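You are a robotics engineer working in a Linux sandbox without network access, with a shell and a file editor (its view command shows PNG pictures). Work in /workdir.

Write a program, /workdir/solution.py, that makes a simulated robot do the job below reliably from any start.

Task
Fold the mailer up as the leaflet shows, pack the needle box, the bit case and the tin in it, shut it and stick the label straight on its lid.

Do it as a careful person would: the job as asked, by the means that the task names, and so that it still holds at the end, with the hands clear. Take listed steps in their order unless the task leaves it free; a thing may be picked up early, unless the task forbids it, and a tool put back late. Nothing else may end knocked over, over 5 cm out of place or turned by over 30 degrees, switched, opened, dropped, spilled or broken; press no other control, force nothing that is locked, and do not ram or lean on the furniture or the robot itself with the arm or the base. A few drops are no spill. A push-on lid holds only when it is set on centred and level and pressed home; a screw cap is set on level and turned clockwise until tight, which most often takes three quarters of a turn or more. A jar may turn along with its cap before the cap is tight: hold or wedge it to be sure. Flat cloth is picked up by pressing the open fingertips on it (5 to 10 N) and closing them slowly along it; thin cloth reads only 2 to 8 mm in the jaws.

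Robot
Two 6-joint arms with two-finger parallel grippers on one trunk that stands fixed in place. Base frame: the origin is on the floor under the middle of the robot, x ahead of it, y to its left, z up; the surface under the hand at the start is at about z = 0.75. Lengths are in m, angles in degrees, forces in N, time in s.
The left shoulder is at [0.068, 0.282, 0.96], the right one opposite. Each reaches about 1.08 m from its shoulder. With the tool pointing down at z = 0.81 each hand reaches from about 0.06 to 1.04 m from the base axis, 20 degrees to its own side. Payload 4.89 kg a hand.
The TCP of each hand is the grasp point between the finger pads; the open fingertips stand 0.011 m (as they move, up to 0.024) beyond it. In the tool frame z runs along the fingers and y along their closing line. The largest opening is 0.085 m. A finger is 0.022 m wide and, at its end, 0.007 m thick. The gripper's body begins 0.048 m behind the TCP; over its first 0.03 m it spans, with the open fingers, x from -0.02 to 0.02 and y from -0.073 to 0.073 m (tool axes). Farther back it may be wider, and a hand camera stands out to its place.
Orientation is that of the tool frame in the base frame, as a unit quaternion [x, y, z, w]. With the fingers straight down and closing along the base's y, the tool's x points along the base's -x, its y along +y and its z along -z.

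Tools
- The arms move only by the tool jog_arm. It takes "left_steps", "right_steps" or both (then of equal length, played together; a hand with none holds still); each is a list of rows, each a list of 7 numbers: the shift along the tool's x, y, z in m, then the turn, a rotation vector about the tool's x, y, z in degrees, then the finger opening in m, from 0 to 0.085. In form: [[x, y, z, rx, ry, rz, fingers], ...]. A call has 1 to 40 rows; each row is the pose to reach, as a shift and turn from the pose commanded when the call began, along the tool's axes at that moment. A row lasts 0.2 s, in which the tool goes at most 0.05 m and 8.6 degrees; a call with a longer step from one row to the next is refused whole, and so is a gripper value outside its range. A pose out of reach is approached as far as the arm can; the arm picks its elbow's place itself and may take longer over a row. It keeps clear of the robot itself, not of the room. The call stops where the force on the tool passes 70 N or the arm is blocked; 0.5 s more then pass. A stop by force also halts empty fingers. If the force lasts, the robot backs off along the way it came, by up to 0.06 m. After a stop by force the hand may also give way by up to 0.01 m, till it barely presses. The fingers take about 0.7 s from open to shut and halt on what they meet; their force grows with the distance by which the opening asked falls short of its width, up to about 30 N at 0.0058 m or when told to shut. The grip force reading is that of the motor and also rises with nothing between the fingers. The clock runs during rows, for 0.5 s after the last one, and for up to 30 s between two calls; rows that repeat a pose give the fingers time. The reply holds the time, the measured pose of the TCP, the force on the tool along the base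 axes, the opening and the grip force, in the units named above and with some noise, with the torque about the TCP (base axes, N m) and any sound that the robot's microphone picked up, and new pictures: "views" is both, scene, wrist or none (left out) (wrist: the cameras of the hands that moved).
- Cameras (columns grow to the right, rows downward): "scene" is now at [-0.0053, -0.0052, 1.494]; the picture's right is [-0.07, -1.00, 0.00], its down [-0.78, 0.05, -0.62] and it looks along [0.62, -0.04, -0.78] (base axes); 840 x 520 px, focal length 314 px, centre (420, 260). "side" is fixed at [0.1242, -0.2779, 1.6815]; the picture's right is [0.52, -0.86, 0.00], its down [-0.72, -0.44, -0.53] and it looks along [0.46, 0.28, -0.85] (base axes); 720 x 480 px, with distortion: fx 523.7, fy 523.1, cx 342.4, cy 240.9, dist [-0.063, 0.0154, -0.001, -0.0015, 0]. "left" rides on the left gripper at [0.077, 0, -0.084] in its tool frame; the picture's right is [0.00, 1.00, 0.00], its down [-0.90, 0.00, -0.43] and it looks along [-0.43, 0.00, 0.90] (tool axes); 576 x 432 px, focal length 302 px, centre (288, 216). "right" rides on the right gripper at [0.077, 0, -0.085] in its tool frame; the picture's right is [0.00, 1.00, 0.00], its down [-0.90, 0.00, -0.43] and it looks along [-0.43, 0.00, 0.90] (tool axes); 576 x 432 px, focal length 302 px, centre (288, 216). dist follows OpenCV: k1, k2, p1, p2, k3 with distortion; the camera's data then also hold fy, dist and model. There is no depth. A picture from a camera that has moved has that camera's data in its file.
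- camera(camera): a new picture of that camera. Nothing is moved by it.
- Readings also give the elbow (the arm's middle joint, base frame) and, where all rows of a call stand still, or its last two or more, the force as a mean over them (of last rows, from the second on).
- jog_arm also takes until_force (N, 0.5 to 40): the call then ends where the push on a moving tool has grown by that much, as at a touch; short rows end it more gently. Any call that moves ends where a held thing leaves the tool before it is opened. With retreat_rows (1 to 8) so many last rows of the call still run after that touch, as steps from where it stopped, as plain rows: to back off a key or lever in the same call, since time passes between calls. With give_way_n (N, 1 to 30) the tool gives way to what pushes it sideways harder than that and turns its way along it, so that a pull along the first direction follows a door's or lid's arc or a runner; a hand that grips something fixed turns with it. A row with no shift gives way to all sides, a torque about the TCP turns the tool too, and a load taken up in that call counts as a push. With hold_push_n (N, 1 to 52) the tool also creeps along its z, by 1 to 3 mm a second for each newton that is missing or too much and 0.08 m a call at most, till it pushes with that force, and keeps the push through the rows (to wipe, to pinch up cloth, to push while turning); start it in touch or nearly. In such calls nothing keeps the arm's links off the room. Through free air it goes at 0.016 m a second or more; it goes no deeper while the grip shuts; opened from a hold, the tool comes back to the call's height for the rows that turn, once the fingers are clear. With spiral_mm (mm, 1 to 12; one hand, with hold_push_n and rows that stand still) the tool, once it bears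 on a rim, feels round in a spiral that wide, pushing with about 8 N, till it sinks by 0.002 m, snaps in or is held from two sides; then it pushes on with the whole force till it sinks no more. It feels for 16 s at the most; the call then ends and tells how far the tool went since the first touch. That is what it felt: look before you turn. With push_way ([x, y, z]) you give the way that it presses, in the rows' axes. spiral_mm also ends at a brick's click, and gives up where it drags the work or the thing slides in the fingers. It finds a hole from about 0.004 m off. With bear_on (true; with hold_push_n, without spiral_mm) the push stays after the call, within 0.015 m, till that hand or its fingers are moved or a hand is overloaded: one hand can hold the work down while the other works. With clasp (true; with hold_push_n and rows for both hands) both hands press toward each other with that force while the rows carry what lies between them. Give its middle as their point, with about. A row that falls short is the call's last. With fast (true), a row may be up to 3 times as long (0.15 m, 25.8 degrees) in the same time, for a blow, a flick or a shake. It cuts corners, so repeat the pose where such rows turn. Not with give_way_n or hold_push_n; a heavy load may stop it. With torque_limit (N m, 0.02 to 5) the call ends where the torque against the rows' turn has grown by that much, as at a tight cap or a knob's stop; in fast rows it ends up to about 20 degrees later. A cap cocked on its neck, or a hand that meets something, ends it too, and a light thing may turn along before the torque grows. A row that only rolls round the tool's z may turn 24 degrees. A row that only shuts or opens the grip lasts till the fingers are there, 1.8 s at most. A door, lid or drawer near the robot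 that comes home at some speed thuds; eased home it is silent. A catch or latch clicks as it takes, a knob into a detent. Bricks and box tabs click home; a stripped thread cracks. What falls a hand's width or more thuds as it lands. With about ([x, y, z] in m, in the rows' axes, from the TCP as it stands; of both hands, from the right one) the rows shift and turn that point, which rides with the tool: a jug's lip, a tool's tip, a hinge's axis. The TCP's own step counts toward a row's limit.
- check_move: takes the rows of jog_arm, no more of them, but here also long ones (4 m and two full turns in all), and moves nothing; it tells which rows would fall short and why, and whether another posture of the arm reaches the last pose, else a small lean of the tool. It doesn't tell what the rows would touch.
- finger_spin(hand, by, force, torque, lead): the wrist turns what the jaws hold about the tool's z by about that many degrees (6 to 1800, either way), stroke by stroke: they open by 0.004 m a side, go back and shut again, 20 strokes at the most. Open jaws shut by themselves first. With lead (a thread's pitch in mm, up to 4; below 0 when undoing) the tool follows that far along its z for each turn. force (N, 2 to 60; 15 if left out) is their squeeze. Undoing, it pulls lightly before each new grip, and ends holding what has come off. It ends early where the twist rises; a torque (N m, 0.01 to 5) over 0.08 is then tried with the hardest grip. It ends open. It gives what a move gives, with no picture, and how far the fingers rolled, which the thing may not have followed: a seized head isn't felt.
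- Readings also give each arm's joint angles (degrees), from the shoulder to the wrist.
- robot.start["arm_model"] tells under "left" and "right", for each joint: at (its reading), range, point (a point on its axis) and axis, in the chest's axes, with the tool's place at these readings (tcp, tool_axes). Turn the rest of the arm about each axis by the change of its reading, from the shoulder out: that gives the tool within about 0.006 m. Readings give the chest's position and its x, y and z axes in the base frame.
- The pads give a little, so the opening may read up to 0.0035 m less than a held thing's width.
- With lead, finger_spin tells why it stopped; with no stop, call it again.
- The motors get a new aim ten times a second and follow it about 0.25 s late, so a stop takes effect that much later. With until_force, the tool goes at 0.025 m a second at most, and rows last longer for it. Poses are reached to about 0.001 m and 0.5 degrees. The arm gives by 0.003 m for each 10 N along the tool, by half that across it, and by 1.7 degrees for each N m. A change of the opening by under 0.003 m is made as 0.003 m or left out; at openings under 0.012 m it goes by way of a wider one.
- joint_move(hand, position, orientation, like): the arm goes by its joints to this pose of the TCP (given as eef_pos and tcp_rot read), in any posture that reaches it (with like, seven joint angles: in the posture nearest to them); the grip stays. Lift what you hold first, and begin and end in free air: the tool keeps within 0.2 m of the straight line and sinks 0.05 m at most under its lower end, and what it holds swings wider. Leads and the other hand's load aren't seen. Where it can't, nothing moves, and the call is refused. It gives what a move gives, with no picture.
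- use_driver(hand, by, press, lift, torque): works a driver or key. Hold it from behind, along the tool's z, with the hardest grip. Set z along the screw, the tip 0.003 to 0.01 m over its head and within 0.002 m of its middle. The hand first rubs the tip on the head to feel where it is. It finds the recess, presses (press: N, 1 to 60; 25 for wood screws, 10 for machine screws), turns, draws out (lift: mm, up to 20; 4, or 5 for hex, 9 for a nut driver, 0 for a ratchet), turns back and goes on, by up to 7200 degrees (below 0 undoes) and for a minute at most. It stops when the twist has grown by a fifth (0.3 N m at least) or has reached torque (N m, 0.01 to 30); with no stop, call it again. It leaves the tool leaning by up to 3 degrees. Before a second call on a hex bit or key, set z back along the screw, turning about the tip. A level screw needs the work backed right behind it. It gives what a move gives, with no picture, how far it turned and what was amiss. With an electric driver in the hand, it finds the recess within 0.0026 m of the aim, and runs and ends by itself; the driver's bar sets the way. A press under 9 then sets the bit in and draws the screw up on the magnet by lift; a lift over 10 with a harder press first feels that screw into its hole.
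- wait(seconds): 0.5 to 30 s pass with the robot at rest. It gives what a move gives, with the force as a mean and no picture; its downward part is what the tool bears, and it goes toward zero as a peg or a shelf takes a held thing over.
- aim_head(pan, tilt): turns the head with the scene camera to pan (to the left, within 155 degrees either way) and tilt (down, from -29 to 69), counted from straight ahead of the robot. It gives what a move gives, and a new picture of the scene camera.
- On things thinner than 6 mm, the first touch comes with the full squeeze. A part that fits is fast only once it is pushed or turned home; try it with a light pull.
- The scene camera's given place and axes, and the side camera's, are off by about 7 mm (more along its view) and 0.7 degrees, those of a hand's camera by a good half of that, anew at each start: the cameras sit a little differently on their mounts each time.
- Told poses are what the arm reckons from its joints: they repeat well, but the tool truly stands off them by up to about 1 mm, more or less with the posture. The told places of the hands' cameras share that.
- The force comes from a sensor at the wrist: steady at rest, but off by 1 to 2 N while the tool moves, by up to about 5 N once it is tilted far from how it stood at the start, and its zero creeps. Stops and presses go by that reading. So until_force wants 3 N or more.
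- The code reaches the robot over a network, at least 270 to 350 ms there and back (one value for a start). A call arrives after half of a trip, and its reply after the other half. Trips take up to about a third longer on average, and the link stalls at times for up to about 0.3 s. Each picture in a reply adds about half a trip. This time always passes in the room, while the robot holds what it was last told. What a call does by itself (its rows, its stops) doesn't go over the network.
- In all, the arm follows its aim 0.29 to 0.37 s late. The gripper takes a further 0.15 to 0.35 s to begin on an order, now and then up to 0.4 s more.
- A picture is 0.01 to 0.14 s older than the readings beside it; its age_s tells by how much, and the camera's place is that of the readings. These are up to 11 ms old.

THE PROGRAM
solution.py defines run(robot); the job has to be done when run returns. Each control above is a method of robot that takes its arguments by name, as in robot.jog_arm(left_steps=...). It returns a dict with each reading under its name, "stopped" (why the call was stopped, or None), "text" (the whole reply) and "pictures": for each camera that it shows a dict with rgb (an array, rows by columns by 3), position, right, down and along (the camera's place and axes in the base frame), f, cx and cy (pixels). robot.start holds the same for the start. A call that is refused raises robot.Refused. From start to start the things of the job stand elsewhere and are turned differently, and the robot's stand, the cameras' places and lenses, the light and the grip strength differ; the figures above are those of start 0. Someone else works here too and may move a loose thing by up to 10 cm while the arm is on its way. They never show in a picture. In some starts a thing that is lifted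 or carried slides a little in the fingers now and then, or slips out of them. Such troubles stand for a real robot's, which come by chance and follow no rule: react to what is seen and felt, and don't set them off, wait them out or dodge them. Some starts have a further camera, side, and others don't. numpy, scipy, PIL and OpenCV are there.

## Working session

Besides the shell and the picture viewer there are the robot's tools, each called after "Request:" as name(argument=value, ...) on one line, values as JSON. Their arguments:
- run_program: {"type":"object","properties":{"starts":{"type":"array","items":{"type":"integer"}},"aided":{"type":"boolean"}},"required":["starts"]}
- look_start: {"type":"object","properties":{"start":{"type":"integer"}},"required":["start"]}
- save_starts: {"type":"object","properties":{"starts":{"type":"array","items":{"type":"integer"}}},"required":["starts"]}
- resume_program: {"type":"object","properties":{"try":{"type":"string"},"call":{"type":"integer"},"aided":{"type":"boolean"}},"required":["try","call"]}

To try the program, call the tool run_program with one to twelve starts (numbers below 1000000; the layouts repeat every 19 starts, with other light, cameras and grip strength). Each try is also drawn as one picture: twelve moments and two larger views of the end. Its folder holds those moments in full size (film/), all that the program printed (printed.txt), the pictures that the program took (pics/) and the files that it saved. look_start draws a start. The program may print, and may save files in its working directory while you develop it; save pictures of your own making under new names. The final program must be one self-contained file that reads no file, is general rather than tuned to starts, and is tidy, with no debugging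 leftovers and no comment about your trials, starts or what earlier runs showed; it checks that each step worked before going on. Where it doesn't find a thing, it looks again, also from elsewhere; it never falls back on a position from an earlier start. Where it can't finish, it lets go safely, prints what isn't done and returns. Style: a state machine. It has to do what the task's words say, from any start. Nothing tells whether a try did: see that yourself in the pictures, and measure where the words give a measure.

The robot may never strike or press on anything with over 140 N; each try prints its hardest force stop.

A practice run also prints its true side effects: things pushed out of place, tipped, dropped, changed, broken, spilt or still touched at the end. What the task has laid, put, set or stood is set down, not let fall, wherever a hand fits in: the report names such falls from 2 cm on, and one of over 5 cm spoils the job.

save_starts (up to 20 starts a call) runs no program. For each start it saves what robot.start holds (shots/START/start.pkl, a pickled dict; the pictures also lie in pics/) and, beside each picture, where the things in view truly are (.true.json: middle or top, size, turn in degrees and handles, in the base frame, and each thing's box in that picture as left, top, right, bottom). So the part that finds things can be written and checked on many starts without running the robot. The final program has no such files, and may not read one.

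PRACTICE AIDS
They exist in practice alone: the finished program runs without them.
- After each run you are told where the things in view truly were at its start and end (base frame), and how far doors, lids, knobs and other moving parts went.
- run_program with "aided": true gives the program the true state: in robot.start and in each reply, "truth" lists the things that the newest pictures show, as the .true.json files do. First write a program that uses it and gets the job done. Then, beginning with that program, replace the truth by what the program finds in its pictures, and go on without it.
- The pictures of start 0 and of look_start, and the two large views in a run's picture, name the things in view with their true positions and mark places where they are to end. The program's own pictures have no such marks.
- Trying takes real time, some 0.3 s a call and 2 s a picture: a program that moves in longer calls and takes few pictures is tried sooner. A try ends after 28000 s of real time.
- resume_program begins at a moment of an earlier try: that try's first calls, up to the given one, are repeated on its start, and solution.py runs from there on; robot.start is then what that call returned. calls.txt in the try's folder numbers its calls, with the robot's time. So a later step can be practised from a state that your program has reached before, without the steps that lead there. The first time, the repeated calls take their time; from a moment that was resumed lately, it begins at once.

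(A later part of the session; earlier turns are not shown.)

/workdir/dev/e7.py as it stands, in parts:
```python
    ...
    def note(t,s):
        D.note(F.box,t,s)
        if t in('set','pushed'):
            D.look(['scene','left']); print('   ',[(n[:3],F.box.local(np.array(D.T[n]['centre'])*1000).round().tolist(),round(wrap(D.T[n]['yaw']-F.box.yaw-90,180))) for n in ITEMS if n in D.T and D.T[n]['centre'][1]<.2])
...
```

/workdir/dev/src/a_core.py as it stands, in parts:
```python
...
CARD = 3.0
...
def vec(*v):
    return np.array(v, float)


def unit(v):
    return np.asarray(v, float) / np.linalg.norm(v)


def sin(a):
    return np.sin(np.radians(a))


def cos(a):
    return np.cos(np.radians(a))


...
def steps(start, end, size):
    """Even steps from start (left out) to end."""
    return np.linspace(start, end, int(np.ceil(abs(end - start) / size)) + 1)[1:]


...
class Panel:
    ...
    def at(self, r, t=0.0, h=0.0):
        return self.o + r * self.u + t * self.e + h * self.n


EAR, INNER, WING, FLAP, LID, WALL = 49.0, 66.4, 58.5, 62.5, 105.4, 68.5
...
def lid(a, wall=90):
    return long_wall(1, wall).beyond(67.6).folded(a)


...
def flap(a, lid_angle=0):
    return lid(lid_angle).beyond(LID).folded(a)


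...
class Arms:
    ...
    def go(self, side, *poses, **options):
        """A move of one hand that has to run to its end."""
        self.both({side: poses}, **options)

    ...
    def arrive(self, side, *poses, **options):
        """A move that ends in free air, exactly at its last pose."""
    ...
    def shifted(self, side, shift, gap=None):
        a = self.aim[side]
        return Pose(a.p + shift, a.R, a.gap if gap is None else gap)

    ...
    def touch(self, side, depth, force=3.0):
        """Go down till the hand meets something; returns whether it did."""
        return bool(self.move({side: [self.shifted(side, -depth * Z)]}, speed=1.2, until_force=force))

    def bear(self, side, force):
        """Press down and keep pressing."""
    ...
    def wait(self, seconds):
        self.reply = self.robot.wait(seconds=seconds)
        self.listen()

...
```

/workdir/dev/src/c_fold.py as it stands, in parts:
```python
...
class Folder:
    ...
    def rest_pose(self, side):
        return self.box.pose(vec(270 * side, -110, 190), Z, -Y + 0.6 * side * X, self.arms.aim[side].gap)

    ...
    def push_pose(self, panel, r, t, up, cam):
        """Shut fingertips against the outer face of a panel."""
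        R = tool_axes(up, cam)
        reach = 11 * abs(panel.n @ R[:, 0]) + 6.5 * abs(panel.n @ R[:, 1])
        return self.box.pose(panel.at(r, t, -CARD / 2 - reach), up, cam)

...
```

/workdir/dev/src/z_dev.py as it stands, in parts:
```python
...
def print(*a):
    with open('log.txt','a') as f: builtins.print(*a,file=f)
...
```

```bash
cd /workdir && cat dev/src/c_fold.py dev/src/d_pack.py
```

```text
# ---------------------------------------------------------------- folding

class Folder:
    """The hand work on the mailer, all in the frame self.box."""

    def __init__(self, arms):
        self.arms, self.box = arms, None

    def rest_pose(self, side):
        return self.box.pose(vec(270 * side, -110, 190), Z, -Y + 0.6 * side * X, self.arms.aim[side].gap)

    def retire(self, *sides):
        """Lift the hands out of the work and take them to their own sides."""
        paths = {}
        for side in sides:
            self.arms.unbear(side)
            height = self.box.local(self.arms.aim[side].p)[2]
            paths[side] = [self.arms.shifted(side, max(0, 135 - height) * Z), self.rest_pose(side)]
        self.arms.both(paths)

    def hold(self, side, spot, up, cam, gap, force=40, height=CARD):
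        """Press the mailer to the table with the fingertips."""
        low = height + 4 + 11 * np.hypot(*unit(up)[:2])
        self.arms.arrive(side, *[self.box.pose(vec(*spot, z), up, cam, gap) for z in (120, low + 12, low)])
        self.arms.bear(side, force)

    def hold_inside(self, side):
        self.hold(side, (41 * side, -5), Z, side * X - Y, 20)

    def pinch_pose(self, panel, r, t, slant, cam, gap=0.0):
        """Jaws on both faces of a panel, their tips at (r, t), the hand slanted in its plane."""
        up = cos(slant) * panel.u + sin(slant) * panel.e
        across = cam * (cos(slant) * panel.e - sin(slant) * panel.u)
        return self.box.pose(panel.at(r, t), up, across, gap, max(gap, CARD))

    def push_pose(self, panel, r, t, up, cam):
        """Shut fingertips against the outer face of a panel."""
        R = tool_axes(up, cam)
        reach = 11 * abs(panel.n @ R[:, 0]) + 6.5 * abs(panel.n @ R[:, 1])
        return self.box.pose(panel.at(r, t, -CARD / 2 - reach), up, cam)

    def pry(self, side, panel_at, length, t, cam, top=96):
        """Raise a flat panel by pressing the back of the fingers on its edge and following its arc."""
        arms, flat = self.arms, panel_at(0)

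        def against(a, squeeze, floor):
            return self.box.pose(panel_at(a).at(length - squeeze, t, -CARD / 2) + 5.3 * flat.u + floor * Z, Z, cam)

        arms.arrive(side, against(0, -5, 100), against(0, -5, 14), against(0, -5, 3))
        if not arms.touch(side, 9):
            raise Trouble("no table under the fingers")
        floor = self.box.local(arms.tip(side))[2] - 0.2
        arc = [against(0, s, floor) for s in (-1, 1, 3, 5, 5)]
        arc += [against(a, np.interp(a, (0, 15, 38, 62), (5, 6, 6, 2)), floor - np.interp(a, (38, 62, 90), (0, 4, 12)))
                for a in (1, 2.5, 4.5, *steps(4.5, 50, 3.5), *steps(50, top, 6))]
        arms.go(side, *arc, *[arc[-1]] * 4)
        self.note("pried", side)
        arms.go(side, arms.shifted(side, self.box.R @ (length * flat.u - 8 * Z)), speed=15)
        self.note("let go", side)

    def seize(self, side, pose, wide, overlap):
        """Slip the jaws over a free panel and shut them; pose(gap) is where they are to hold it."""
        arms = self.arms

        def short(distance, gap):
            there = pose(gap)
            return there._replace(p=there.p - distance * there.R[:, 2])

        arms.arrive(side, short(overlap + 16, wide))
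        arms.go(side, short(3, wide), until_force=10)
        arms.go(side, *[short(3, 12)] * 4, pose(12), pose(0))
        if not 1.0 < arms.grip(side, 0) < 6:
            raise Trouble("the panel is not between the jaws")
        self.note("seized", side)

    def raise_wall(self, side, end):
        """Take a long wall by an ear and fold it far over, so that it springs back to upright."""
        arms = self.arms
        self.hold(-side, (-10 * side, 82 * end), Z - 0.45 * side * X, -side * X, 24)
        self.pry(side, lambda a: ear(side, end, 0, a), EAR, 27, -Y)

        def pose(a, gap=0.0):
            bent = np.interp(a, (0, 30, 90, 127, 150), (48, 36, 0, -14, -32))
            return self.pinch_pose(ear(side, end, a, bent), 18, 26, 30, 1, gap)

        self.seize(side, lambda gap: pose(0, gap), 36, 40)
        self.retire(-side)
        for a0, a1 in ((0, 30), (30, 90), (90, 130), (130, 151)):
            arms.go(side, *map(pose, steps(a0, a1, 6)))
            self.note(f"wall {a1}", side)
        arms.wait(8)
        self.note("waited", side)
        arms.go(side, *map(pose, steps(151, 88, 7)))
        arms.go(side, pose(88, 30), *[pose(88, 30)] * 2)
        arms.go(side, arms.backed(side, 55))
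        self.retire(side)
        self.note("wall done", side)

    def fold_ear(self, side, end):
        """Sweep an ear round against its wall with a low fingertip; it springs back to square."""
        def pose(a):
            up = vec(0.77 * side, 0.3 * end * min(0, cos(a + 20)), 0.62)
            return self.push_pose(ear(side, end, 88, a), 35, 17, up, -Y)

        arms = self.arms
        first = pose(-42)
        arms.arrive(side, first._replace(p=first.p + self.box.R @ vec(50 * side, 0, 70)), first)
        for a0, a1 in ((-42, 45), (45, 100), (100, 140), (140, 168)):
            arms.go(side, *map(pose, steps(a0, a1, 9)))
            self.note(f"ear {a1}", side)
        arms.wait(3)
        arms.go(side, *map(pose, steps(168, 60, 14)))
        arms.go(side, arms.shifted(side, self.box.R @ vec(45 * side, 0, 85)))
        self.note("ear done", side)

    def square_wall(self, side, end):
        """Draw a long wall upright by its folded ear, till the ear stands on the base."""
        arms = self.arms

        def pose(a, gap=0.0):
            return self.pinch_pose(ear(side, end, a, 90), 28, 46, 78 - 16 * end, -end, gap)

        self.seize(side, lambda gap: pose(80, gap), 26, 24)
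        arms.move({side: [pose(a) for a in steps(80, 93, 1.3)]}, until_force=5)
        self.note("drawn", side)
        arms.grip(side, 22)
        arms.go(side, arms.backed(side, 42))
        self.note("squared", side)

    def raise_side(self, side):
        """Crease the foot of a side wall; it is left leaning outward."""
        arms = self.arms
        self.pry(side, lambda a: inner_wall(side, 0, a), INNER, 0, -Y)

        def pose(outer, roll, gap=0.0):
            return self.pinch_pose(inner_wall(side, outer, roll), 38, 0, 0, -1, gap)

        self.seize(side, lambda gap: pose(0, 48, gap), 46, 31)
        arms.go(side, *[pose(a, np.interp(a, (0, 30, 80), (48, 22, 8))) for a in steps(0, 80, 6)])
        self.note("side up", side)
        arms.go(side, *[pose(a, np.interp(a, (40, 80), (22, 8))) for a in steps(80, 42, 8)], *[pose(42, 22, 36)] * 3)
        arms.go(side, arms.backed(side, 45))
        self.note("side let go", side)

    def roll_side(self, side):
        """One finger rolls the inner wall over the ears, the other backs the outer wall; then both squeeze."""
        arms = self.arms

        def pose(outer, roll, lean, gap=None, off=0.0):
            panel = inner_wall(side, outer, roll)
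            up, across = sin(lean) * side * X + cos(lean) * Z, cos(lean) * side * X - sin(lean) * Z
            finger = panel.at(45, 0, -CARD / 2 - PAD / 2 * abs(panel.n @ across) - off)
            if gap is None:
                gap = (99.8 + np.interp(roll, (90, 125), (6, 0)) - side * finger[0]) / cos(lean) - PAD / 2
            return self.box.pose(finger + (gap + PAD) / 2 * across, up, -Y, gap)

        start = pose(42, 22, 42, 0, 22)
        arms.arrive(side, start._replace(p=start.p + self.box.R @ vec(25 * side, 0, 30)), start)
        path = [pose(a, np.interp(a, (42, 90), (22, 40)), np.interp(a, (42, 90), (42, 22)), np.interp(a, (50, 90), (0, 56)))
                for a in steps(37, 90, 4)]
        arms.go(side, *path)
        self.note("outer up", side)
        arms.go(side, *[pose(90, b, 20, 60) for b in steps(40, 85, 6)])
        self.note("rolled 85", side)
        for b0, b1 in ((85, 120), (120, 150), (150, 175)):
            arms.go(side, *[pose(90, b, np.interp(b, (100, 170), (20, 0))) for b in steps(b0, b1, 5)])
            self.note(f"rolled {b1}", side)

    def seat_tabs(self, side):
        """The inner fingertip edges the tabs toward their slots; after each bit the palm presses the wall's top."""
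        arms = self.arms

        def pose(x, z):
            return self.box.pose(vec(x * side, 30, z), vec(min(0, 95.5 - x) * side, -36, 68), -Y, 16)

        before = arms.clicks
        arms.go(side, pose(94, 26), pose(94, 18), speed=8, spin=5)
        for x in np.arange(95.0, 103.0, 0.7):
            arms.go(side, *[pose(x, 18)] * 3, pose(x, 10), *[pose(x, 2)] * 3)
            self.note(f"peck {x:.1f}", side)
            if arms.clicks > before:
                break
        arms.go(side, *[pose(95, 20)] * 2, speed=8)
        self.note("eased", side)
        arms.grip(side, 30)
        arms.go(side, arms.backed(side, 80))
        self.note("side done", side)
        return arms.clicks > before

    def note(self, text, side):
        pass


    # packing

    def pick(self, item, width):
        """Take a thing (a Place whose x runs along it) across its width with the left hand."""
        arms, cam = self.arms, -X * np.sign(item.R[0, 0] or 1)
        up, wide = Z + 0.12 * cam, min(width + 26, OPEN)
        arms.arrive(-1, item.pose(vec(0, 0, 70), up, cam, wide), item.pose(vec(0, 0, 28), up, cam, wide, width))
        arms.go(-1, item.pose(vec(0, 0, 5), up, cam, wide, width), until_force=8)
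        if abs(arms.grip(-1, 0) - width + 1) > 5:
            raise Trouble("the thing is not between the jaws")
        self.note("picked", -1)

    def put_in(self, x, y, width):
        arms = self.arms

        def pose(z, x=x):
            return self.box.pose(vec(x, y, z), Z - 0.12 * Y, -Y, 0, width)

        arms.go(-1, arms.shifted(-1, 25 * Z), pose(30, -215), pose(88, -165), pose(88), pose(32), holding=True, speed=30)
        arms.move({-1: [pose(13)]}, holding=True, until_force=6)
        arms.move({-1: [pose(4)]}, speed=1.5, holding=True, until_force=3)
        self.note("set", -1)
        arms.grip(-1, width + 5)
        arms.go(-1, arms.shifted(-1, 26 * Z), speed=12)

    def push_aside(self, start, end, y):
        """Shove a thing along the floor of the box with shut fingers."""
        def pose(x, z):
            return self.box.pose(vec(x, y, z), Z - 0.12 * Y, -Y)

        arms = self.arms
        arms.go(-1, *[pose(start, 34)] * 4)
        arms.go(-1, pose(start, 9), until_force=6)
        arms.go(-1, pose(end, 9), pose(end, 9), speed=4)
        self.note("pushed", -1)
        arms.go(-1, pose((start + end) / 2, 10), pose((start + end) / 2, 100), pose(-200, 100))

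    # shutting

    def hold_packed(self, side):
        self.hold(side, (0, 0), vec(0.3 * side, -0.25, 1), -Y, 0, 30, CARD + 17)

    def fold_wing(self, side):
        def pose(a):
            return self.push_pose(wing(side, a), 40, 42, vec(0.82 * side, 0.35 * min(0, cos(a + 20)), 0.57), -Y)

        arms, first = self.arms, pose(-16)
        arms.arrive(side, first._replace(p=first.p + self.box.R @ vec(70 * side, 0, 25)), first)
        for a0, a1 in ((-16, 45), (45, 100), (100, 140), (140, 170)):
            arms.go(side, *map(pose, steps(a0, a1, 8)))
            self.note(f"wing {a1}", side)
        arms.wait(3)
        arms.go(side, *map(pose, steps(170, 60, 14)))
        arms.go(side, arms.shifted(side, self.box.R @ vec(60 * side, 0, 40)))
        self.note("wing done", side)

    def fold_flap(self, side):
        """Press on the flap's edge and lead it down along its arc."""
        def pose(a, squeeze):
            edge = flap(a).at(FLAP - squeeze, 35 * side, -CARD / 2)
            return self.box.pose(edge + np.interp(a, (0, 80, 110), (-1, 3, -2)) * Y, vec(0.2 * side, 0, 1), -Y)

        arms = self.arms
        arms.arrive(side, pose(0, -45), pose(0, -10))
        arms.touch(side, 16)
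        self.note("on flap", side)
        for a0, a1 in ((0, 15), (15, 35), (35, 70), (70, 108)):
            arms.go(side, *[pose(a, np.interp(a, (0, 6, 30, 70), (2, 4, 4, 0))) for a in steps(a0, a1, 3.5)])
            self.note(f"flap {a1}", side)
        arms.go(side, arms.shifted(side, 65 * Z), speed=15)
        self.note("flap done", side)

    def shut_lid(self, side):
        """One hand leads the lid down by its front crease; the other tucks the flap in behind the front wall."""
        arms = self.arms

        def lead(a, squeeze=0.0):
            corner = lid(a).at(LID + 1.5 - squeeze, 35 * side, -CARD / 2)
            return self.box.pose(corner + np.interp(a, (30, 80), (3, 12)) * Y, vec(0.2 * side, 0, 1), side * X)

        def tuck(a, bent):
            return self.push_pose(flap(bent, a), np.interp(a, (45, 66), (40, 26)), -35 * side, vec(-0.5 * side, -0.6, 0.62), -side * X)

        arms.arrive(side, lead(0, -75), lead(0, -14))
        arms.touch(side, 18)
        self.note("on lid", side)
        for a0, a1 in ((0, 15), (15, 30), (30, 44)):
            arms.go(side, *[lead(a, np.interp(a, (25, 44), (3, 0))) for a in steps(a0, a1, 2.5)])
            self.note(f"lid {a1}", side)
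        first = tuck(44, 35)
        arms.arrive(-side, first._replace(p=first.p + self.box.R @ vec(-60 * side, -40, 30)), first)
        arms.go(-side, *[tuck(44, b) for b in steps(35, 116, 6)])
        self.note("flap in", -side)
        path = steps(44, 66, 2)
        arms.both({side: [lead(a) for a in path], -side: [tuck(a, np.interp(a, (58, 66), (116, 108))) for a in path]})
        self.note("lid 66", -side)
        arms.go(-side, arms.backed(-side, 70))
        self.note("tucker off", -side)
        arms.go(side, *map(lead, steps(66, 86, 2.5)))
        self.note("lid 86", side)
        arms.touch(side, 22, 8)
        self.note("lid home", side)
        arms.wait(10)
        self.note("waited", side)
        arms.go(side, arms.shifted(side, 60 * Z), speed=10)
        self.note("lid free", side)
```

```bash
cd /workdir && cat dev/src/z_dev.py dev/e7.py dev/build.sh dev/out.sh dev/dry.py dev/d2.py; cat runs/024_start15/log.txt | cut -c1-260 | tail -50; tail -60 runs/024_start15/calls.txt | cut -c1-140
```

```text
# ---- dev harness
import builtins
def print(*a):
    with open('log.txt','a') as f: builtins.print(*a,file=f)
LOCAL={'mailer':(0,0),'mailer back wall':(0,54),'mailer front wall':(0,-54),'mailer lid':(0,121.6),'mailer tuck flap':(0,226.8)}
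for sd,sg in(('left',-1),('right',1)):
    LOCAL.update({f'mailer {sd} back ear':(95*sg,88.6),f'mailer {sd} front ear':(95*sg,-88.6),f'mailer {sd} outer wall':(98.3*sg,0),f'mailer {sd} wall top':(166.3*sg,0),f'mailer {sd} inner wall':(173.1*sg,0),f'mailer {sd} lid wing':(87*sg,172.8)})
def short(n): return ''.join(w[0] for w in n.split()[1:]).upper()
class Dev:
    def __init__(s,robot,arms): s.r=robot; s.a=arms; s.cams=[c for c in('scene','side') if c in robot.start['pictures']] or ['scene']; s.T={}; s.prev={}; s.snd=[]; s.tap(robot,arms)
    def tap(s,robot,arms):
        class R:
            def __getattr__(_,n):
                f=getattr(robot,n)
                if n not in('jog_arm','wait'): return f
                def g(**k):
                    r=f(**k); s.snd+=[l for l in r['text'].split('\n') if 'sound' in l.lower() or 'click' in l.lower()]
                    return r
                return g
        arms.robot=R()
    def look(s,cams=None):
        T={}
        for c in cams or s.cams:
            T.update({t['name']:t for t in s.r.camera(camera=c).get('truth',[])})
        s.T=T; return T
    def frame(s,flat=True):
        T=s.look(['scene','left','right']); A=[];B=[]
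        for n,t in T.items():
            if n in LOCAL and (flat or n=='mailer' or 'outer' in n or n.endswith(('back wall','front wall'))):
                A.append(LOCAL[n]); B.append(np.array(t.get('pivot',t['centre'])[:2])*1000)
        A=np.array(A,float);B=np.array(B); a=A-A.mean(0); b=B-B.mean(0)
        th=np.degrees(np.arctan2((a[:,0]*b[:,1]-a[:,1]*b[:,0]).sum(),(a*b).sum())) if len(A)>2 else T['mailer']['yaw']
        o=B.mean(0)-turn(Z,th)[:2,:2]@A.mean(0); print('frame',o.round(1),round(th,2),len(A)); return Place(o[0],o[1],th)
    def note(s,box,text,side,look=True):
        a=s.a; T=s.look() if look else {t['name']:t for t in a.reply.get('truth',[])}; o=[]
        for n,t in T.items():
            if 'now' in t and abs(t['now']-s.prev.get(n,0))>0.9: o.append(f"{short(n)}={t['now']:.0f}"); s.prev[n]=t['now']
            elif n=='mailer':
                d=box.local(np.array(t['centre'])*1000)[:2]; y=wrap(t['yaw']-box.yaw)
                if np.abs(d).max()>1.4 or abs(y)>.9 or t['tilt']: o.append(f"M{d.round().astype(int).tolist()}y{y:.0f}t{t['tilt']}")
        snd=s.snd; s.snd=[]
        print(f"[{a.reply['clock']:.0f}] {text} {HAND[side][0]}{box.local(a.tip(side)).round().astype(int).tolist()} F{(a.force(side)@box.R).round().astype(int).tolist()} g{a.opening(side):.0f}".replace(', ',','),*o,*snd)
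ITEMS={'needle box':(78,44,18),'bit case':(72,36,17),'tin':(51,51,17)}
def dev_prepare(robot,A,F,D,x=None,y=130):
    T={t['name']:t for t in robot.start['truth']}; F.box=B=D.frame(); x=x or float(np.clip(B.origin[0]-20,470,660))
    W=Place(0,0,0)
    for i,n in enumerate(sorted(ITEMS,key=lambda n:-T[n]['centre'][1])):
        t=T[n]; c=np.array(t['centre'])*1000; yaw=wrap(t['yaw'],180) if n!='tin' else 0; cam=-vec(cos(yaw),sin(yaw),0); w=ITEMS[n][1]
        A.arrive(-1,W.pose((c[0],c[1],90),Z,cam,w+24),W.pose((c[0],c[1],4),Z,cam,w+24,w)); A.grip(-1,0)
        d=(x-40+110*i,y+470)
        A.go(-1,A.shifted(-1,25*Z),W.pose((*d,29),Z,-X,0,w),W.pose((*d,4.5),Z,-X,0,w)); A.grip(-1,w+20); A.go(-1,A.shifted(-1,90*Z))
    F.box=B=D.frame()
    A.arrive(-1,B.pose((0,0,100),Z,-Y,70),B.pose((0,0,6),Z,-Y,70)); A.touch(-1,8,6)
    z=B.local(A.tip(-1))[2]; mid=Place((B.origin[0]+x)/2,(B.origin[1]+y)/2,B.yaw)
    A.go(-1,*[p.pose((0,0,z-1),Z,-Y,70) for p in(mid,Place(x,y,-90))],speed=20,spin=4); D.note(Place(x,y,-90),'dragged',-1)
    A.move({-1:[A.shifted(-1,30*Z)]}); F.box=Place(x,y,-90); F.retire(-1,1); F.box=D.frame()
def run(robot):
    A=Arms(robot); F=Folder(A); D=Dev(robot,A)
    def note(t,s):
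        D.note(F.box,t,s)
        if t in('set','pushed'):
            D.look(['scene','left']); print('   ',[(n[:3],F.box.local(np.array(D.T[n]['centre'])*1000).round().tolist(),round(wrap(D.T[n]['yaw']-F.box.yaw-90,180))) for n in ITEMS if n in D.T and D.T[n]['centre'][1]<.2])
    F.note=note; F.box=Place(632,-37.3,-93.7)
    try:
        for c,w,px,py,p in(((571,600),44,-22,4,(14,-25.5)),((792,601),51,19,14,(-20,18)),((683,601),36,-3,2,None)):
            F.pick(Place(*c,0),w); F.put_in(px,py,w)
            if p: F.push_aside(*p,py)
        A.go(-1,A.shifted(-1,60*Z)); F.box=D.frame(False); F.box=Place(*F.box.origin[:2],-93.7)
        F.hold_packed(-1); F.fold_wing(1); F.retire(-1,1); F.hold_packed(1); F.fold_wing(-1); F.retire(-1,1)
        F.box=D.frame(False); F.box=Place(*F.box.origin[:2],-93.7)
        F.fold_flap(-1); F.shut_lid(-1); F.retire(-1,1); A.wait(20); F.note('end',1)
    except (Trouble,AssertionError) as e: print('TROUBLE',e)
#!/bin/bash
# dev/build.sh experiment.py : parts + harness + experiment
cd /workdir; cat dev/src/[a-y]_*.py dev/src/z_dev.py "$@" > solution.py; python3 -c "import ast;ast.parse(open('solution.py').read())"; date
#!/bin/bash
cd /workdir; date; for d in $(ls -d runs/* | tail -${1:-1}); do echo "#### $d"; cut -c1-${2:-190} $d/log.txt; tail -5 $d/printed.txt; done
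"""Kinematic dry run: fake robot + clearance report."""
import sys,numpy as np
sys.path.insert(0,'/workdir/dev')
from kin import ik,LIM
from scipy.spatial.transform import Rotation as Rot
def tl(g): return np.sqrt(57.5**2-(g/2-5.7)**2)-33
_c={}
def hand_pts(g):
    """(x,y,z,radius,ispad) in tool frame, mm"""
    g=round(g/4)*4
    if g in _c: return _c[g]
    T=tl(g); P=[]; d=55+7*min(1,g/60); sd=(T+48+16-3*g/85)
    for sg in(-1,1):
        for x in(-9,0,9):
            for s in np.arange(2,37,6): P+=[(x,sg*(g/2+2),T-s,2,1),(x,sg*(g/2+6),T-s,2,1)]
        for x in(-8,8):
            for t in np.linspace(0,1,4): P.append((x,sg*(g/2+5+20.5*t),T-36-15*t,5.5,0))
        for x in(-4,4):
            for t in np.linspace(0,1,6): P.append((x,sg*((g/2+25.5)*(1-t)+d*t),(T-51)*(1-t)-(64+14*g/85)*t,6.5,0))
        for x in(-13,13):
            for t in np.linspace(0,1,6): P.append((x,sg*((g/2+7.5)*(1-t)+13*t),(T-44.5)*(1-t)-78*t,6,0))
    for z in(-72,-85,-100,-115,-130):
        for a in np.arange(0,360,30): P.append((31*np.cos(np.radians(a)),31*np.sin(np.radians(a)),z,7,0))
    for x in(72,96):
        for y in(-14,14):
            for z in(-86,-108): P.append((x,y,z,7,0))
    P.append((55,0,-108,8,0))
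    for z in(-150,-175,-200): P.append((0,0,z,40,0))
    _c[g]=np.array(P,float); return _c[g]
def body(h,p,R,g):
    k=ik(h,p/1000,R); H=hand_pts(g); pts=[np.column_stack([H[:,:3]@R.T+p,H[:,3:]])]
    B,E,V,W,n,a,z=[k[x]*(1000 if x in'BEVW' else 1) for x in('B','E','V','W','n','a','z')]
    def cap(A,Bb,r):
        m=int(np.linalg.norm(Bb-A)/25)+2; pts.append(np.column_stack([np.linspace(A,Bb,m),np.full(m,r),np.zeros(m)]))
    cap(W+z*40,W-z*20,42); cap(W,V+134*n-a*20,42); cap(V+134*n,V-15*n,44); cap(E+7*n,V+7*n,42); cap(E-10*n,E+165*n,62); cap(E+138*n,B+138*n,55)
    return k,np.vstack(pts)
def boxdist(P,c,R,half):
    q=np.abs((P[:,:3]-c)@R)-half
    return np.linalg.norm(np.maximum(q,0),axis=1)+np.minimum(q.max(1),0)-P[:,3]
class Fake:
    class Refused(Exception): pass
    def __init__(s,start=None):
        s.st={'left':[np.array([600,330,1040.]),np.diag([-1.,1,-1]),85.],'right':[np.array([600,-330,1060.]),np.diag([-1.,1,-1]),85.]}
        if start:
            for h in s.st: s.st[h]=[np.array(start[h+'_eef_pos'])*1000,Rot.from_quat(start[h+'_tcp_rot']).as_matrix(),85.]
        s.t=0; s.obst={}; s.worst={}; s.F={'left':0,'right':0}; s.q={}; s.start=s.reply(); s.bod={h:body(h,*v)[1] for h,v in s.st.items()}; s.held=3.0
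    def reply(s,stopped=None):
        r={'stopped':stopped,'text':'','clock':round(s.t,1),'pictures':{}}
        for h,(p,R,g) in s.st.items():
            r.update({h+'_eef_pos':(p/1000).tolist(),h+'_tcp_rot':Rot.from_matrix(R).as_quat().tolist(),h+'_finger_gap':max(g,getattr(s,'held',3))/1000,h+'_contact_force':[0,0,s.F[h]],h+'_ft_torque':[0,0,0]})
        return r
    def low(s,k,v):
        if v<s.worst.get(k,(1e9,))[0]: s.worst[k]=(v,s.t)
    def check(s,hs):
        for h in hs:
            k,P=body(h,*s.st[h]); s.bod[h]=P; q=k['q']; c=h[0]
            s.low(c+'reach',812-k['D']*1000); s.low(c+'lim',min((q-LIM[:,0])[[0,1,3,5]].min(),(LIM[:,1]-q)[[0,1,2,3,5]].min())); s.low(c+'sing',min(q[4],180-q[4])-8)
            if h in s.q: s.low(c+'rate',36-np.abs(q-s.q[h]).max())
            s.q[h]=q; N=P[P[:,4]==0]
            s.low(c+'table',(N[:,2]-N[:,3]).min()-750)
            for n,o in s.obst.items(): s.low(c+':'+n,boxdist(N if n[0]=='.' else P,*o).min())
        A,B=s.bod['left'],s.bod['right']
        s.low('arms',(np.linalg.norm(A[:,None,:3]-B[None,:,:3],axis=2)-A[:,None,3]-B[None,:,3]).min()-10)
    def jog_arm(s,views=None,until_force=None,hold_push_n=None,fast=False,**kw):
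        st={h:kw[h+'_steps'] for h in s.st if h+'_steps' in kw}; b={h:list(s.st[h]) for h in st}; n=len(list(st.values())[0]); s.t+=0.85; assert n<=40
        until_force=until_force if until_force and until_force<4 else None
        if until_force: n=max(1,n//3)
        for i in range(n):
            for h,rows in st.items():
                r=rows[i]; p=b[h][0]+b[h][1]@np.array(r[:3])*1000; R=b[h][1]@Rot.from_rotvec(np.radians(r[3:6])).as_matrix()
                assert np.linalg.norm(p-s.st[h][0])<=50*(3 if fast else 1) and np.degrees(Rot.from_matrix(R.T@s.st[h][1]).magnitude())<=8.6*(3 if fast else 1) and 0<=r[6]<=.085,(r,i)
                s.st[h]=[p,R,r[6]*1000]; s.F[h]=hold_push_n or 0
            s.t+=0.2; s.check(st)
        return s.reply('touch' if until_force else None)
    def wait(s,seconds): s.t+=seconds+.3; return s.reply()
    def report(s,tag,thr=12):
        w=' '.join(f'{k}={v[0]:.0f}' for k,v in s.worst.items() if v[0]<thr); s.worst={}
        if w: print(f'  [{s.t:.0f}] {tag}: {w}')
def panel_box(box,pn,r0,r1,t0,t1,th=1.5):
    return (box.world(pn.at((r0+r1)/2,(t0+t1)/2)),box.R@np.column_stack([pn.u,pn.e,pn.n]),np.array([(r1-r0)/2,(t1-t0)/2,th]))
import sys; sys.path.insert(0,'dev')
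from dry import *
exec(''.join(open(f'dev/src/{f}.py').read() for f in('a_core','c_fold','d_pack')))
for x,y,yaw in((480,120,-90),(650,120,-90),(632,-37,-94)):
    print('##',x,y); r=Fake(); A=Arms(r); F=Folder(A); F.box=B=Place(x,y,yaw)
    O=r.obst; O['leaflet']=(B.world((0,420,130)),B.R,vec(300,50,130))
    def lidset(a,f,w):
        O['.lid']=panel_box(B,lid(a),0,105,-87,87); O['.flap']=panel_box(B,flap(f,a),0,62,-82,82)
        for s in HAND: O[f'.wing{s}']=panel_box(B,wing(s,w[s],a),0,58,45,78); O[f'.wingb{s}']=panel_box(B,wing(s,w[s],a),0,35,18,87)
    F.note=lambda t,s:r.report(t,6)
    A.both({s:[F.rest_pose(s)] for s in HAND})
    O['front']=panel_box(B,long_wall(-1,90),0,68,-95,95); O['back']=panel_box(B,long_wall(1,90),0,68,-95,95)
    for s in HAND: O[f'side{s}']=panel_box(B,outer_wall(s,90),0,70,-54,54,8.5)
    for s in HAND: O[f'side{s}']=(B.world((95*s,0,35.5)),B.R,vec(5,54,35.5))
    lidset(0,0,{-1:0,1:0})
    for w,px,py,p in((44,-22,2,(14,-25.5)),(51,19,12,(-20,18)),(36,-3,2,None)):
        r.held=w; F.pick(Place(x+50,y+470,0),w); F.put_in(px,py,w); r.held=0
        if p: F.push_aside(*p,py)
    r.held=3; F.hold_packed(-1); r.report('hold',6); del O['.wing1'],O['.wingb1']
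    F.fold_wing(1); lidset(0,0,{-1:0,1:92}); F.retire(-1,1); r.report('retire',6); F.hold_packed(1); r.report('hold',6);  del O['.wing-1'],O['.wingb-1']; F.fold_wing(-1); lidset(0,0,{-1:92,1:92}); F.retire(-1,1); r.report('retire',6)
    for k in [k for k in O if k[0]=='.']: del O[k]
    F.fold_flap(-1); F.shut_lid(-1); print(r.t)
[533] picked l[-632,-102,5] F[-1,0,0] g44 RWT=89 RFE=90 ROW=90 RIW=90 FW=89 BW=89
[543] set l[-21,4,8] F[0,1,1] g44 LIW=93 LOW=90 LBE=90 LFE=90 LWT=86
    [('nee', [-22.0, 5.0, 12.0], 0)]
[555] pushed l[-26,4,10] F[0,0,0] g0
    [('nee', [-60.0, 4.0, 12.0], 1)]
[567] picked l[-647,118,4] F[-1,0,1] g50
[578] set l[20,15,7] F[-1,0,0] g50 L=-1
    [('nee', [-60.0, 4.0, 12.0], 1), ('tin', [20.0, 16.0, 12.0], -33)]
[589] pushed l[17,14,9] F[-1,0,0] g0
    [('nee', [-60.0, 4.0, 12.0], 1), ('tin', [54.0, 18.0, 11.0], -31)]
[602] picked l[-639,10,5] F[0,0,0] g36
[612] set l[-3,5,8] F[0,-1,0] g36
    [('nee', [-60.0, 4.0, 12.0], 1), ('bit', [-3.0, 5.0, 12.0], 1), ('tin', [54.0, 18.0, 11.0], -31)]
frame [632.7 -37.5] -93.7 4
[630] wing 45 r[124,34,111] F[2,3,0] g0 RLW=36 BW=91 L=6
[632] wing 100 r[86,13,110] F[3,2,1] g0 RLW=98
[635] wing 140 r[64,20,110] F[3,0,2] g0 RLW=136 L=-0
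[638] wing 170 r[49,35,111] F[2,-1,2] g0 RLW=164 BW=89 L=-2
[646] wing done r[176,24,151] F[1,0,1] g0
[664] wing 45 l[-125,35,110] F[-1,2,-3] g0 LLW=35 BW=91 L=6
[667] wing 100 l[-86,14,111] F[-2,0,-2] g0 LLW=97
[670] wing 140 l[-65,21,111] F[-3,0,-2] g0 LLW=136
[672] wing 170 l[-51,35,111] F[-1,-2,-2] g0 LLW=162 BW=89 L=-2
[680] wing done l[-177,24,151] F[0,0,-2] g0 L=-1
frame [633.3 -37.7] -93.78 3
[692] on flap l[-35,55,236] F[0,0,1] g0 LLW=94 RLW=96
[695] flap 15 l[-35,41,235] F[2,0,7] g0 L=3
[697] flap 35 l[-35,23,233] F[1,-2,17] g0 TF=4 L=7
[701] flap 70 l[-35,-2,199] F[0,-1,4] g0 M[-1, 1]y-0t4 TF=68 L=3
[704] flap 108 l[-35,-7,158] F[0,-2,2] g0 M[-1, 1]y-0t3 TF=109 L=2
[707] flap done l[-35,-8,221] F[-1,0,0] g0 TF=57
[715] on lid l[-35,59,172] F[0,0,2] g0 BW=90
[718] lid 15 l[-36,32,170] F[0,1,2] g0 M[-3, -9]y5t0 L=8 BW=91
[720] lid 30 l[-35,7,161] F[1,1,3] g0 M[-3, -9]y5t0 L=23
[723] lid 44 l[-35,-13,148] F[1,1,2] g0 M[-3, -10]y5t0 L=37
[732] flap in r[36,-41,111] F[1,-3,5] g0 M[-5, 3]y11t0 TF=102 L=41
[735] lid 66 r[35,-54,88] F[2,-2,3] g0 M[-7, 7]y15t0 TF=77 L=63
[737] tucker off r[70,-96,130] F[1,-1,3] g0 M[-7, 7]y15t0 TF=57
[740] lid 86 l[-34,-39,88] F[1,-2,22] g0 M[-7, 7]y15t0 L=78
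[743] lid home l[-35,-39,90] F[0,2,3] g0 M[-7, 7]y15t0
[754] waited l[-35,-40,90] F[1,1,5] g0 M[-7, 6]y15t0 LLW=95
[756] lid free l[-36,-40,147] F[0,0,0] g0 M[-7, 6]y15t0 L=48 LLW=94
[781] end r[270,-110,189] F[0,0,-1] g0 M[-7, 6]y15t0
394 657.8 s jog_arm
395 661.7 s jog_arm
396 664.3 s jog_arm
397 664.6 s camera
398 667.1 s jog_arm
399 667.4 s camera
400 669.5 s jog_arm
401 669.8 s camera
402 671.7 s jog_arm
403 672.0 s camera
404 676.0 s wait
405 678.5 s jog_arm
406 679.9 s jog_arm
407 680.2 s camera
408 681.5 s jog_arm
409 685.2 s jog_arm
410 685.5 s camera
411 685.9 s camera
412 686.4 s camera
413 689.1 s jog_arm
414 692.4 s jog_arm
415 692.6 s camera
416 694.7 s jog_arm
417 695.1 s camera
418 697.4 s jog_arm
419 697.7 s camera
420 700.8 s jog_arm
421 701.1 s camera
422 704.4 s jog_arm
423 704.7 s camera
424 706.8 s jog_arm
425 707.1 s camera
426 710.9 s jog_arm
427 714.8 s jog_arm
428 715.1 s camera
429 717.5 s jog_arm
430 717.8 s camera
431 720.1 s jog_arm
432 720.4 s camera
433 722.7 s jog_arm
434 723.0 s camera
435 726.9 s jog_arm
436 728.0 s jog_arm
437 731.8 s jog_arm
438 732.1 s camera
439 735.4 s jog_arm
440 735.7 s camera
441 737.2 s jog_arm
442 737.6 s camera
443 740.4 s jog_arm
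444 740.6 s camera
445 742.7 s jog_arm
446 743.0 s camera
447 753.9 s wait
448 754.2 s camera
449 756.5 s jog_arm
450 756.8 s camera
451 760.3 s jog_arm
452 781.1 s wait
453 781.4 s camera
```

```bash
cd /workdir && ls runs/024_start15 runs/024_start15/pics | head -80; cat dev/e4.py; cat dev/vis.py dev/mont.py dev/lay.py
```

```text
runs/024_start15:
calls.txt
film
film.png
log.txt
pics
printed.txt
solution.py

runs/024_start15/pics:
369_scene.json
369_scene.png
373_scene.json
373_scene.png
374_scene.json
374_scene.png
375_left.json
375_left.png
381_scene.json
381_scene.png
382_scene.json
382_scene.png
383_left.json
383_left.png
389_scene.json
389_scene.png
393_scene.json
393_scene.png
394_scene.json
394_scene.png
395_left.json
395_left.png
401_scene.json
401_scene.png
402_scene.json
402_scene.png
403_left.json
403_left.png
409_scene.json
409_scene.png
413_scene.json
413_scene.png
414_scene.json
414_scene.png
415_left.json
415_left.png
419_scene.json
419_scene.png
420_left.json
420_left.png
421_right.json
421_right.png
426_scene.json
426_scene.png
428_scene.json
428_scene.png
430_scene.json
430_scene.png
432_scene.json
432_scene.png
436_scene.json
436_scene.png
444_scene.json
444_scene.png
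446_scene.json
446_scene.png
448_scene.json
448_scene.png
450_scene.json
450_scene.png
454_scene.json
454_scene.png
457_scene.json
457_scene.png
458_left.json
458_left.png
459_right.json
459_right.png
462_scene.json
462_scene.png
def run(robot):
    A=Arms(robot); F=Folder(A); D=Dev(robot,A); F.note=lambda t,s:D.note(F.box,t,s)
    try:
        dev_prepare(robot,A,F,D)
        F.raise_wall(1,-1); F.box=D.frame(False); F.raise_wall(-1,1); F.box=D.frame(False)
        for s in(-1,1):
            F.hold_inside(-s)
            for e in(-1,1): F.fold_ear(s,e)
            if s<0: F.retire(-1,1); F.box=D.frame(False)
        for s in(1,-1):
            if s<0: F.hold_inside(-s)
            F.raise_side(s); F.roll_side(s); F.retire(-1,1); F.box=D.frame(False)
    except Trouble as e: print('TROUBLE',e)
import numpy as np, cv2, json
from PIL import Image
def load(f):
    c=json.load(open(f.replace('.png','.json')))
    c={k:(np.array(v) if isinstance(v,list) else v) for k,v in c.items()}
    c['rgb']=np.array(Image.open(f).convert('RGB')); return c
def project(c,P):
    d=np.asarray(P)-c['position']; z=d@c['along']; x=d@c['right']/z; y=d@c['down']/z
    if 'dist' in c:
        k1,k2,p1,p2,k3=c['dist']; r=x*x+y*y; f=1+k1*r+k2*r*r+k3*r**3
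        x,y=x*f+2*p1*x*y+p2*(r+2*x*x),y*f+p1*(r+2*y*y)+2*p2*x*y
    return np.stack([c['cx']+c['f']*x,c['cy']+c.get('fy',c['f'])*y],-1)
def rect(c,o,ex,ey,xr,yr,res):
    X,Y=np.meshgrid(np.arange(xr[0],xr[1],res)+res/2,np.arange(yr[1],yr[0],-res)-res/2)
    uv=project(c,o+X[...,None]*ex+Y[...,None]*ey).astype(np.float32)-0.5
    return cv2.remap(c['rgb'],uv[...,0],uv[...,1],cv2.INTER_CUBIC)
import sys
from PIL import Image, ImageDraw
def mont(files,out,cols=3,rot=True,scale=1.0):
    ims=[]
    for f in files:
        im=Image.open(f).convert('RGB')
        if rot and ('_left' in f or '_right' in f): im=im.rotate(180)
        if scale!=1: im=im.resize((int(im.width*scale),int(im.height*scale)),Image.LANCZOS)
        d=ImageDraw.Draw(im); d.rectangle((0,0,110,12),fill='black'); d.text((2,0),f.split('/')[-1],fill='yellow'); ims.append(im)
    W=max(i.width for i in ims);H=max(i.height for i in ims)
    o=Image.new('RGB',(W*min(cols,len(ims)),H*((len(ims)+cols-1)//cols)))
    for i,im in enumerate(ims): o.paste(im,((i%cols)*W,(i//cols)*H))
    o.save(out)
if __name__=='__main__':
    a=sys.argv[1:]; cols=3; scale=1.0; rot=True
    while a[0].startswith('-'):
        if a[0]=='-c': cols=int(a[1]); a=a[2:]
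        elif a[0]=='-s': scale=float(a[1]); a=a[2:]
        elif a[0]=='-n': rot=False; a=a[1:]
    mont(a,'/tmp/m.png',cols,rot,scale)
import json,glob,numpy as np,cv2
def truth(i):
    T={}
    for f in sorted(glob.glob(f'shots/{i}/**/*.true.json',recursive=True)):
        d=json.load(open(f)); d=d if isinstance(d,list) else d.get('things',d)
        for t in d: T[t['name']]=t
    return T
HALF=[(0,-122.5),(95,-122.5),(120,-119),(144,-105),(144,-57),(166,-56),(166,-51),(242,-48),(242,48),(166,51),(166,56),(144,57),(144,105),(120,119),(95,124),(118,135),(146,168),(146,199),(87,221),(82,270),(62,289.5),(0,289.5)]
OUT=np.array(HALF+[(-x,y) for x,y in HALF[::-1]],float)
if __name__=='__main__':
    im=np.full((4*260,5*320,3),255,np.uint8); k=0.36
    for i in range(19):
        T=truth(i); m=T['mailer']; a=np.radians(m['yaw']); R=np.array([[np.cos(a),-np.sin(a)],[np.sin(a),np.cos(a)]]); o=np.array(m['centre'][:2])
        c=np.array([160+320*(i%5),150+260*(i//5)]); px=lambda P:np.round(c+np.array(P)*[k,-k]).astype(np.int32)
        cv2.fillPoly(im,[px(OUT)],(140,180,210)); cv2.putText(im,f"{i} x{o[0]:.2f} y{o[1]:.2f} {m['yaw']+90:.0f}",tuple(map(int,c+[-150,100])),0,0.5,(0,0,0))
        for n,col in(('label feeder',(70,70,70)),('label',(200,200,200)),('needle box',(255,0,0)),('bit case',(0,200,220)),('tin',(0,0,255))):
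            if n not in T: continue
            t=T[n]; b=np.radians(t['yaw']); Q=np.array([[np.cos(b),-np.sin(b)],[np.sin(b),np.cos(b)]])
            P=(np.array([[1,1],[1,-1],[-1,-1],[-1,1]])*np.array(t['size'][:2])/2)@Q.T+t['centre'][:2]
            cv2.fillPoly(im,[px((P-o)@R*1000)],col)
    cv2.imwrite('/tmp/m.png',im)
```

View /workdir/runs/024_start15/film.png

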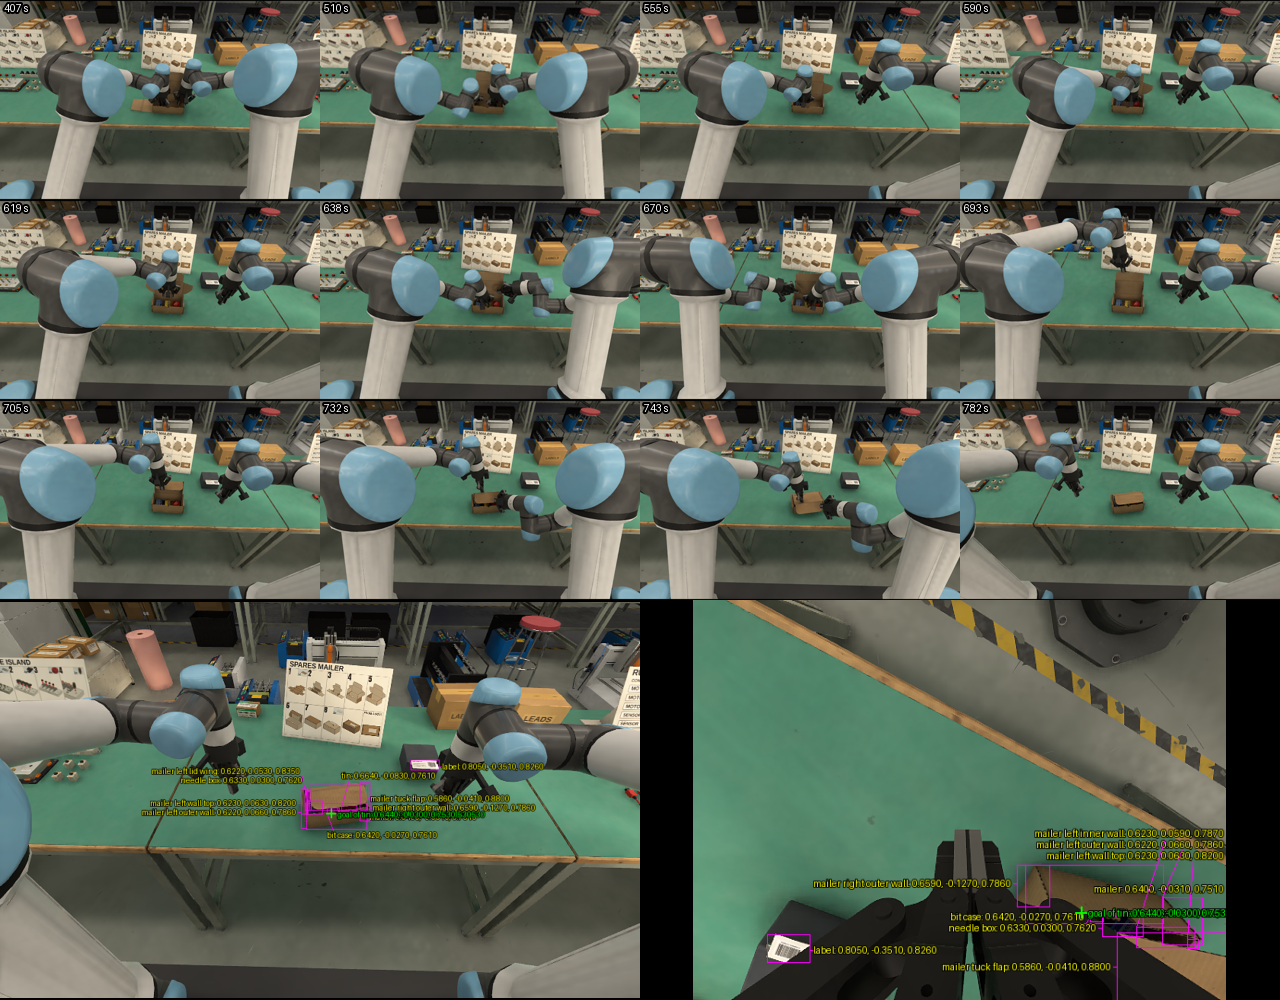

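```bash
cd /workdir && cat runs/024_start15/printed.txt | cut -c1-400; ls runs/024_start15/pics/*.png | tail -22 | tr '\n' ' '; cd runs/024_start15/pics; python3 - <<'E'
from PIL import Image
import glob
fs=sorted(glob.glob('*_scene.png'))[-16:]
W,H=210,200
o=Image.new('RGB',(W*2*4,H*2*4))
for i,f in enumerate(fs):
    im=Image.open(f).crop((330,110,330+W,110+H)).resize((W*2,H*2),Image.LANCZOS)
    o.paste(im,((i%4)*W*2,(i//4)*H*2))
o.save('/tmp/m.png')
print(fs)
E
```

```text
runs/024_start15/pics/454_scene.png runs/024_start15/pics/457_scene.png runs/024_start15/pics/458_left.png runs/024_start15/pics/459_right.png runs/024_start15/pics/462_scene.png runs/024_start15/pics/464_scene.png runs/024_start15/pics/466_scene.png runs/024_start15/pics/468_scene.png runs/024_start15/pics/470_scene.png runs/024_start15/pics/472_scene.png runs/024_start15/pics/475_scene.png runs/024_start15/pics/477_scene.png runs/024_start15/pics/479_scene.png runs/024_start15/pics/481_scene.png runs/024_start15/pics/485_scene.png runs/024_start15/pics/487_scene.png runs/024_start15/pics/489_scene.png runs/024_start15/pics/491_scene.png runs/024_start15/pics/493_scene.png runs/024_start15/pics/495_scene.png runs/024_start15/pics/497_scene.png runs/024_start15/pics/500_scene.png ['466_scene.png', '468_scene.png', '470_scene.png', '472_scene.png', '475_scene.png', '477_scene.png', '479_scene.png', '481_scene.png', '485_scene.png', '487_scene.png', '489_scene.png', '491_scene.png', '493_scene.png', '495_scene.png', '497_scene.png', '500_scene.png']
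```

```bash
cd /workdir && python3 - <<'E'
s=open('dev/src/d_pack.py').read()
i=s.index('    def fold_flap(self, side):')
s=s[:i]+'''    def hold_rim(self, side):
        """Press on the outer edge of a side wall's top, clear of the lid's way."""
        def pose(z):
            return self.box.pose(vec(104.5 * side, 0, z), vec(0.4 * side, 0, 1), side * X, 56)

        self.arms.arrive(side, pose(120), pose(84), pose(73))
        self.arms.bear(side, 30)
        self.note("rim held", side)

    def fold_flap(self, side):
        """Press on the flap's edge and lead it down along its arc."""
        def pose(a, squeeze):
            edge = flap(a).at(FLAP - squeeze, 0, -CARD / 2)
            return self.box.pose(edge + np.interp(a, (0, 80, 110), (-1, 3, -2)) * Y, vec(0.2 * side, 0, 1), -Y)

        arms = self.arms
        arms.arrive(side, pose(0, -45)._replace(p=self.rest_pose(side).p + 95 * Z), pose(0, -45), pose(0, -10))
        for a0, a1 in ((0, 15), (15, 35), (35, 70), (70, 108)):
            arms.go(side, *[pose(a, np.interp(a, (0, 6, 30, 70), (2, 4, 4, 0))) for a in steps(a0, a1, 3.5)], speed=5)
            self.note(f"flap {a1}", side)
        arms.go(side, arms.shifted(side, 75 * Z), speed=15)
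        self.note("flap done", side)

    def fold_lid(self, side):
        """Break the lid's crease from behind."""
        def pose(a):
            return self.push_pose(lid(a), 88, 0, vec(0.15 * side, 0, 1), side * X)

        arms, first = self.arms, pose(-9)
        arms.arrive(side, first._replace(p=first.p + 75 * Z), first)
        for a0, a1 in ((-9, 25), (25, 62)):
            arms.go(side, *map(pose, steps(a0, a1, 4)))
            self.note(f"lid {a1}", side)
        arms.go(side, *map(pose, steps(62, 30, 8)))
        arms.go(side, arms.shifted(side, 45 * Z))
        self.note("lid let go", side)

    def shut_lid(self, side):
        """One finger leads the lid down while the other tucks the flap in behind the front wall."""
        arms = self.arms

        def straddle(a, bent, rise=0.0):
            back, front = lid(a).at(LID - 24, 0, -CARD / 2), flap(bent, a).at(30, 0, -CARD / 2)
            up = unit(np.cross(front - back, X))
            return self.box.pose((back + front) / 2 + rise * up, up, side * X, np.linalg.norm(front - back))

        def press(a, lean):
            across = -cos(lean) * Y - sin(lean) * Z
            return self.box.pose(lid(a).at(LID - 24, 0, -CARD / 2) + 30 * across, cos(lean) * Z - sin(lean) * Y, side * X, 60)

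        arms.arrive(side, straddle(42, 62, 45), straddle(42, 62, 20))
        arms.go(side, straddle(42, 62), speed=5)
        self.note("straddled", side)
        arms.go(side, *[straddle(46, b) for b in steps(62, 120, 4)], *[straddle(46, 120)] * 2)
        self.note("flap in", side)
        arms.go(side, *[straddle(a, 120) for a in steps(46, 58, 2)])
        self.note("lid 58", side)
        arms.go(side, *[straddle(a, np.interp(a, (58, 68), (120, 112))) for a in steps(58, 68, 2)])
        self.note("lid 68", side)
        arms.go(side, *[press(68, 22)] * 3, *[press(a, np.interp(a, (68, 86), (22, 0))) for a in steps(68, 86, 2)], speed=4, spin=3)
        self.note("lid 86", side)
        arms.touch(side, 14, 10)
        self.note("lid home", side)
        arms.wait(10)
        self.note("waited", side)
        arms.go(side, arms.shifted(side, 60 * Z), speed=6)
        self.note("lid free", side)
'''
open('dev/src/d_pack.py','w').write(s)
s=open('dev/d2.py').read()
s=s.replace("    for k in [k for k in O if k[0]=='.']: del O[k]\n    F.fold_flap(-1); F.shut_lid(-1); print(r.t)","    F.hold_rim(1)\n    for k in [k for k in O if k[0]=='.']: del O[k]\n    F.fold_flap(-1); F.fold_lid(-1); F.shut_lid(-1); print(r.t)")
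open('dev/d2.py','w').write(s)
E
python3 dev/d2.py 2>&1 | grep -v -E "wing|pushed|set|picked"; grep -n "" runs/024_start15/calls.txt | sed -n 1,3p
```

```text
## 480 120
  [119] rim held: r:side1=5
  [157] lid 68: l:front=5
178.29999999999893
## 650 120
  [119] rim held: r:side1=5
  [157] lid 68: l:front=5
178.09999999999894
## 632 -37
  [119] rim held: r:side1=5
  [157] lid 68: l:front=5
177.69999999999897
1:1 0.2 s camera
2:2 0.6 s camera
3:3 1.1 s camera
```

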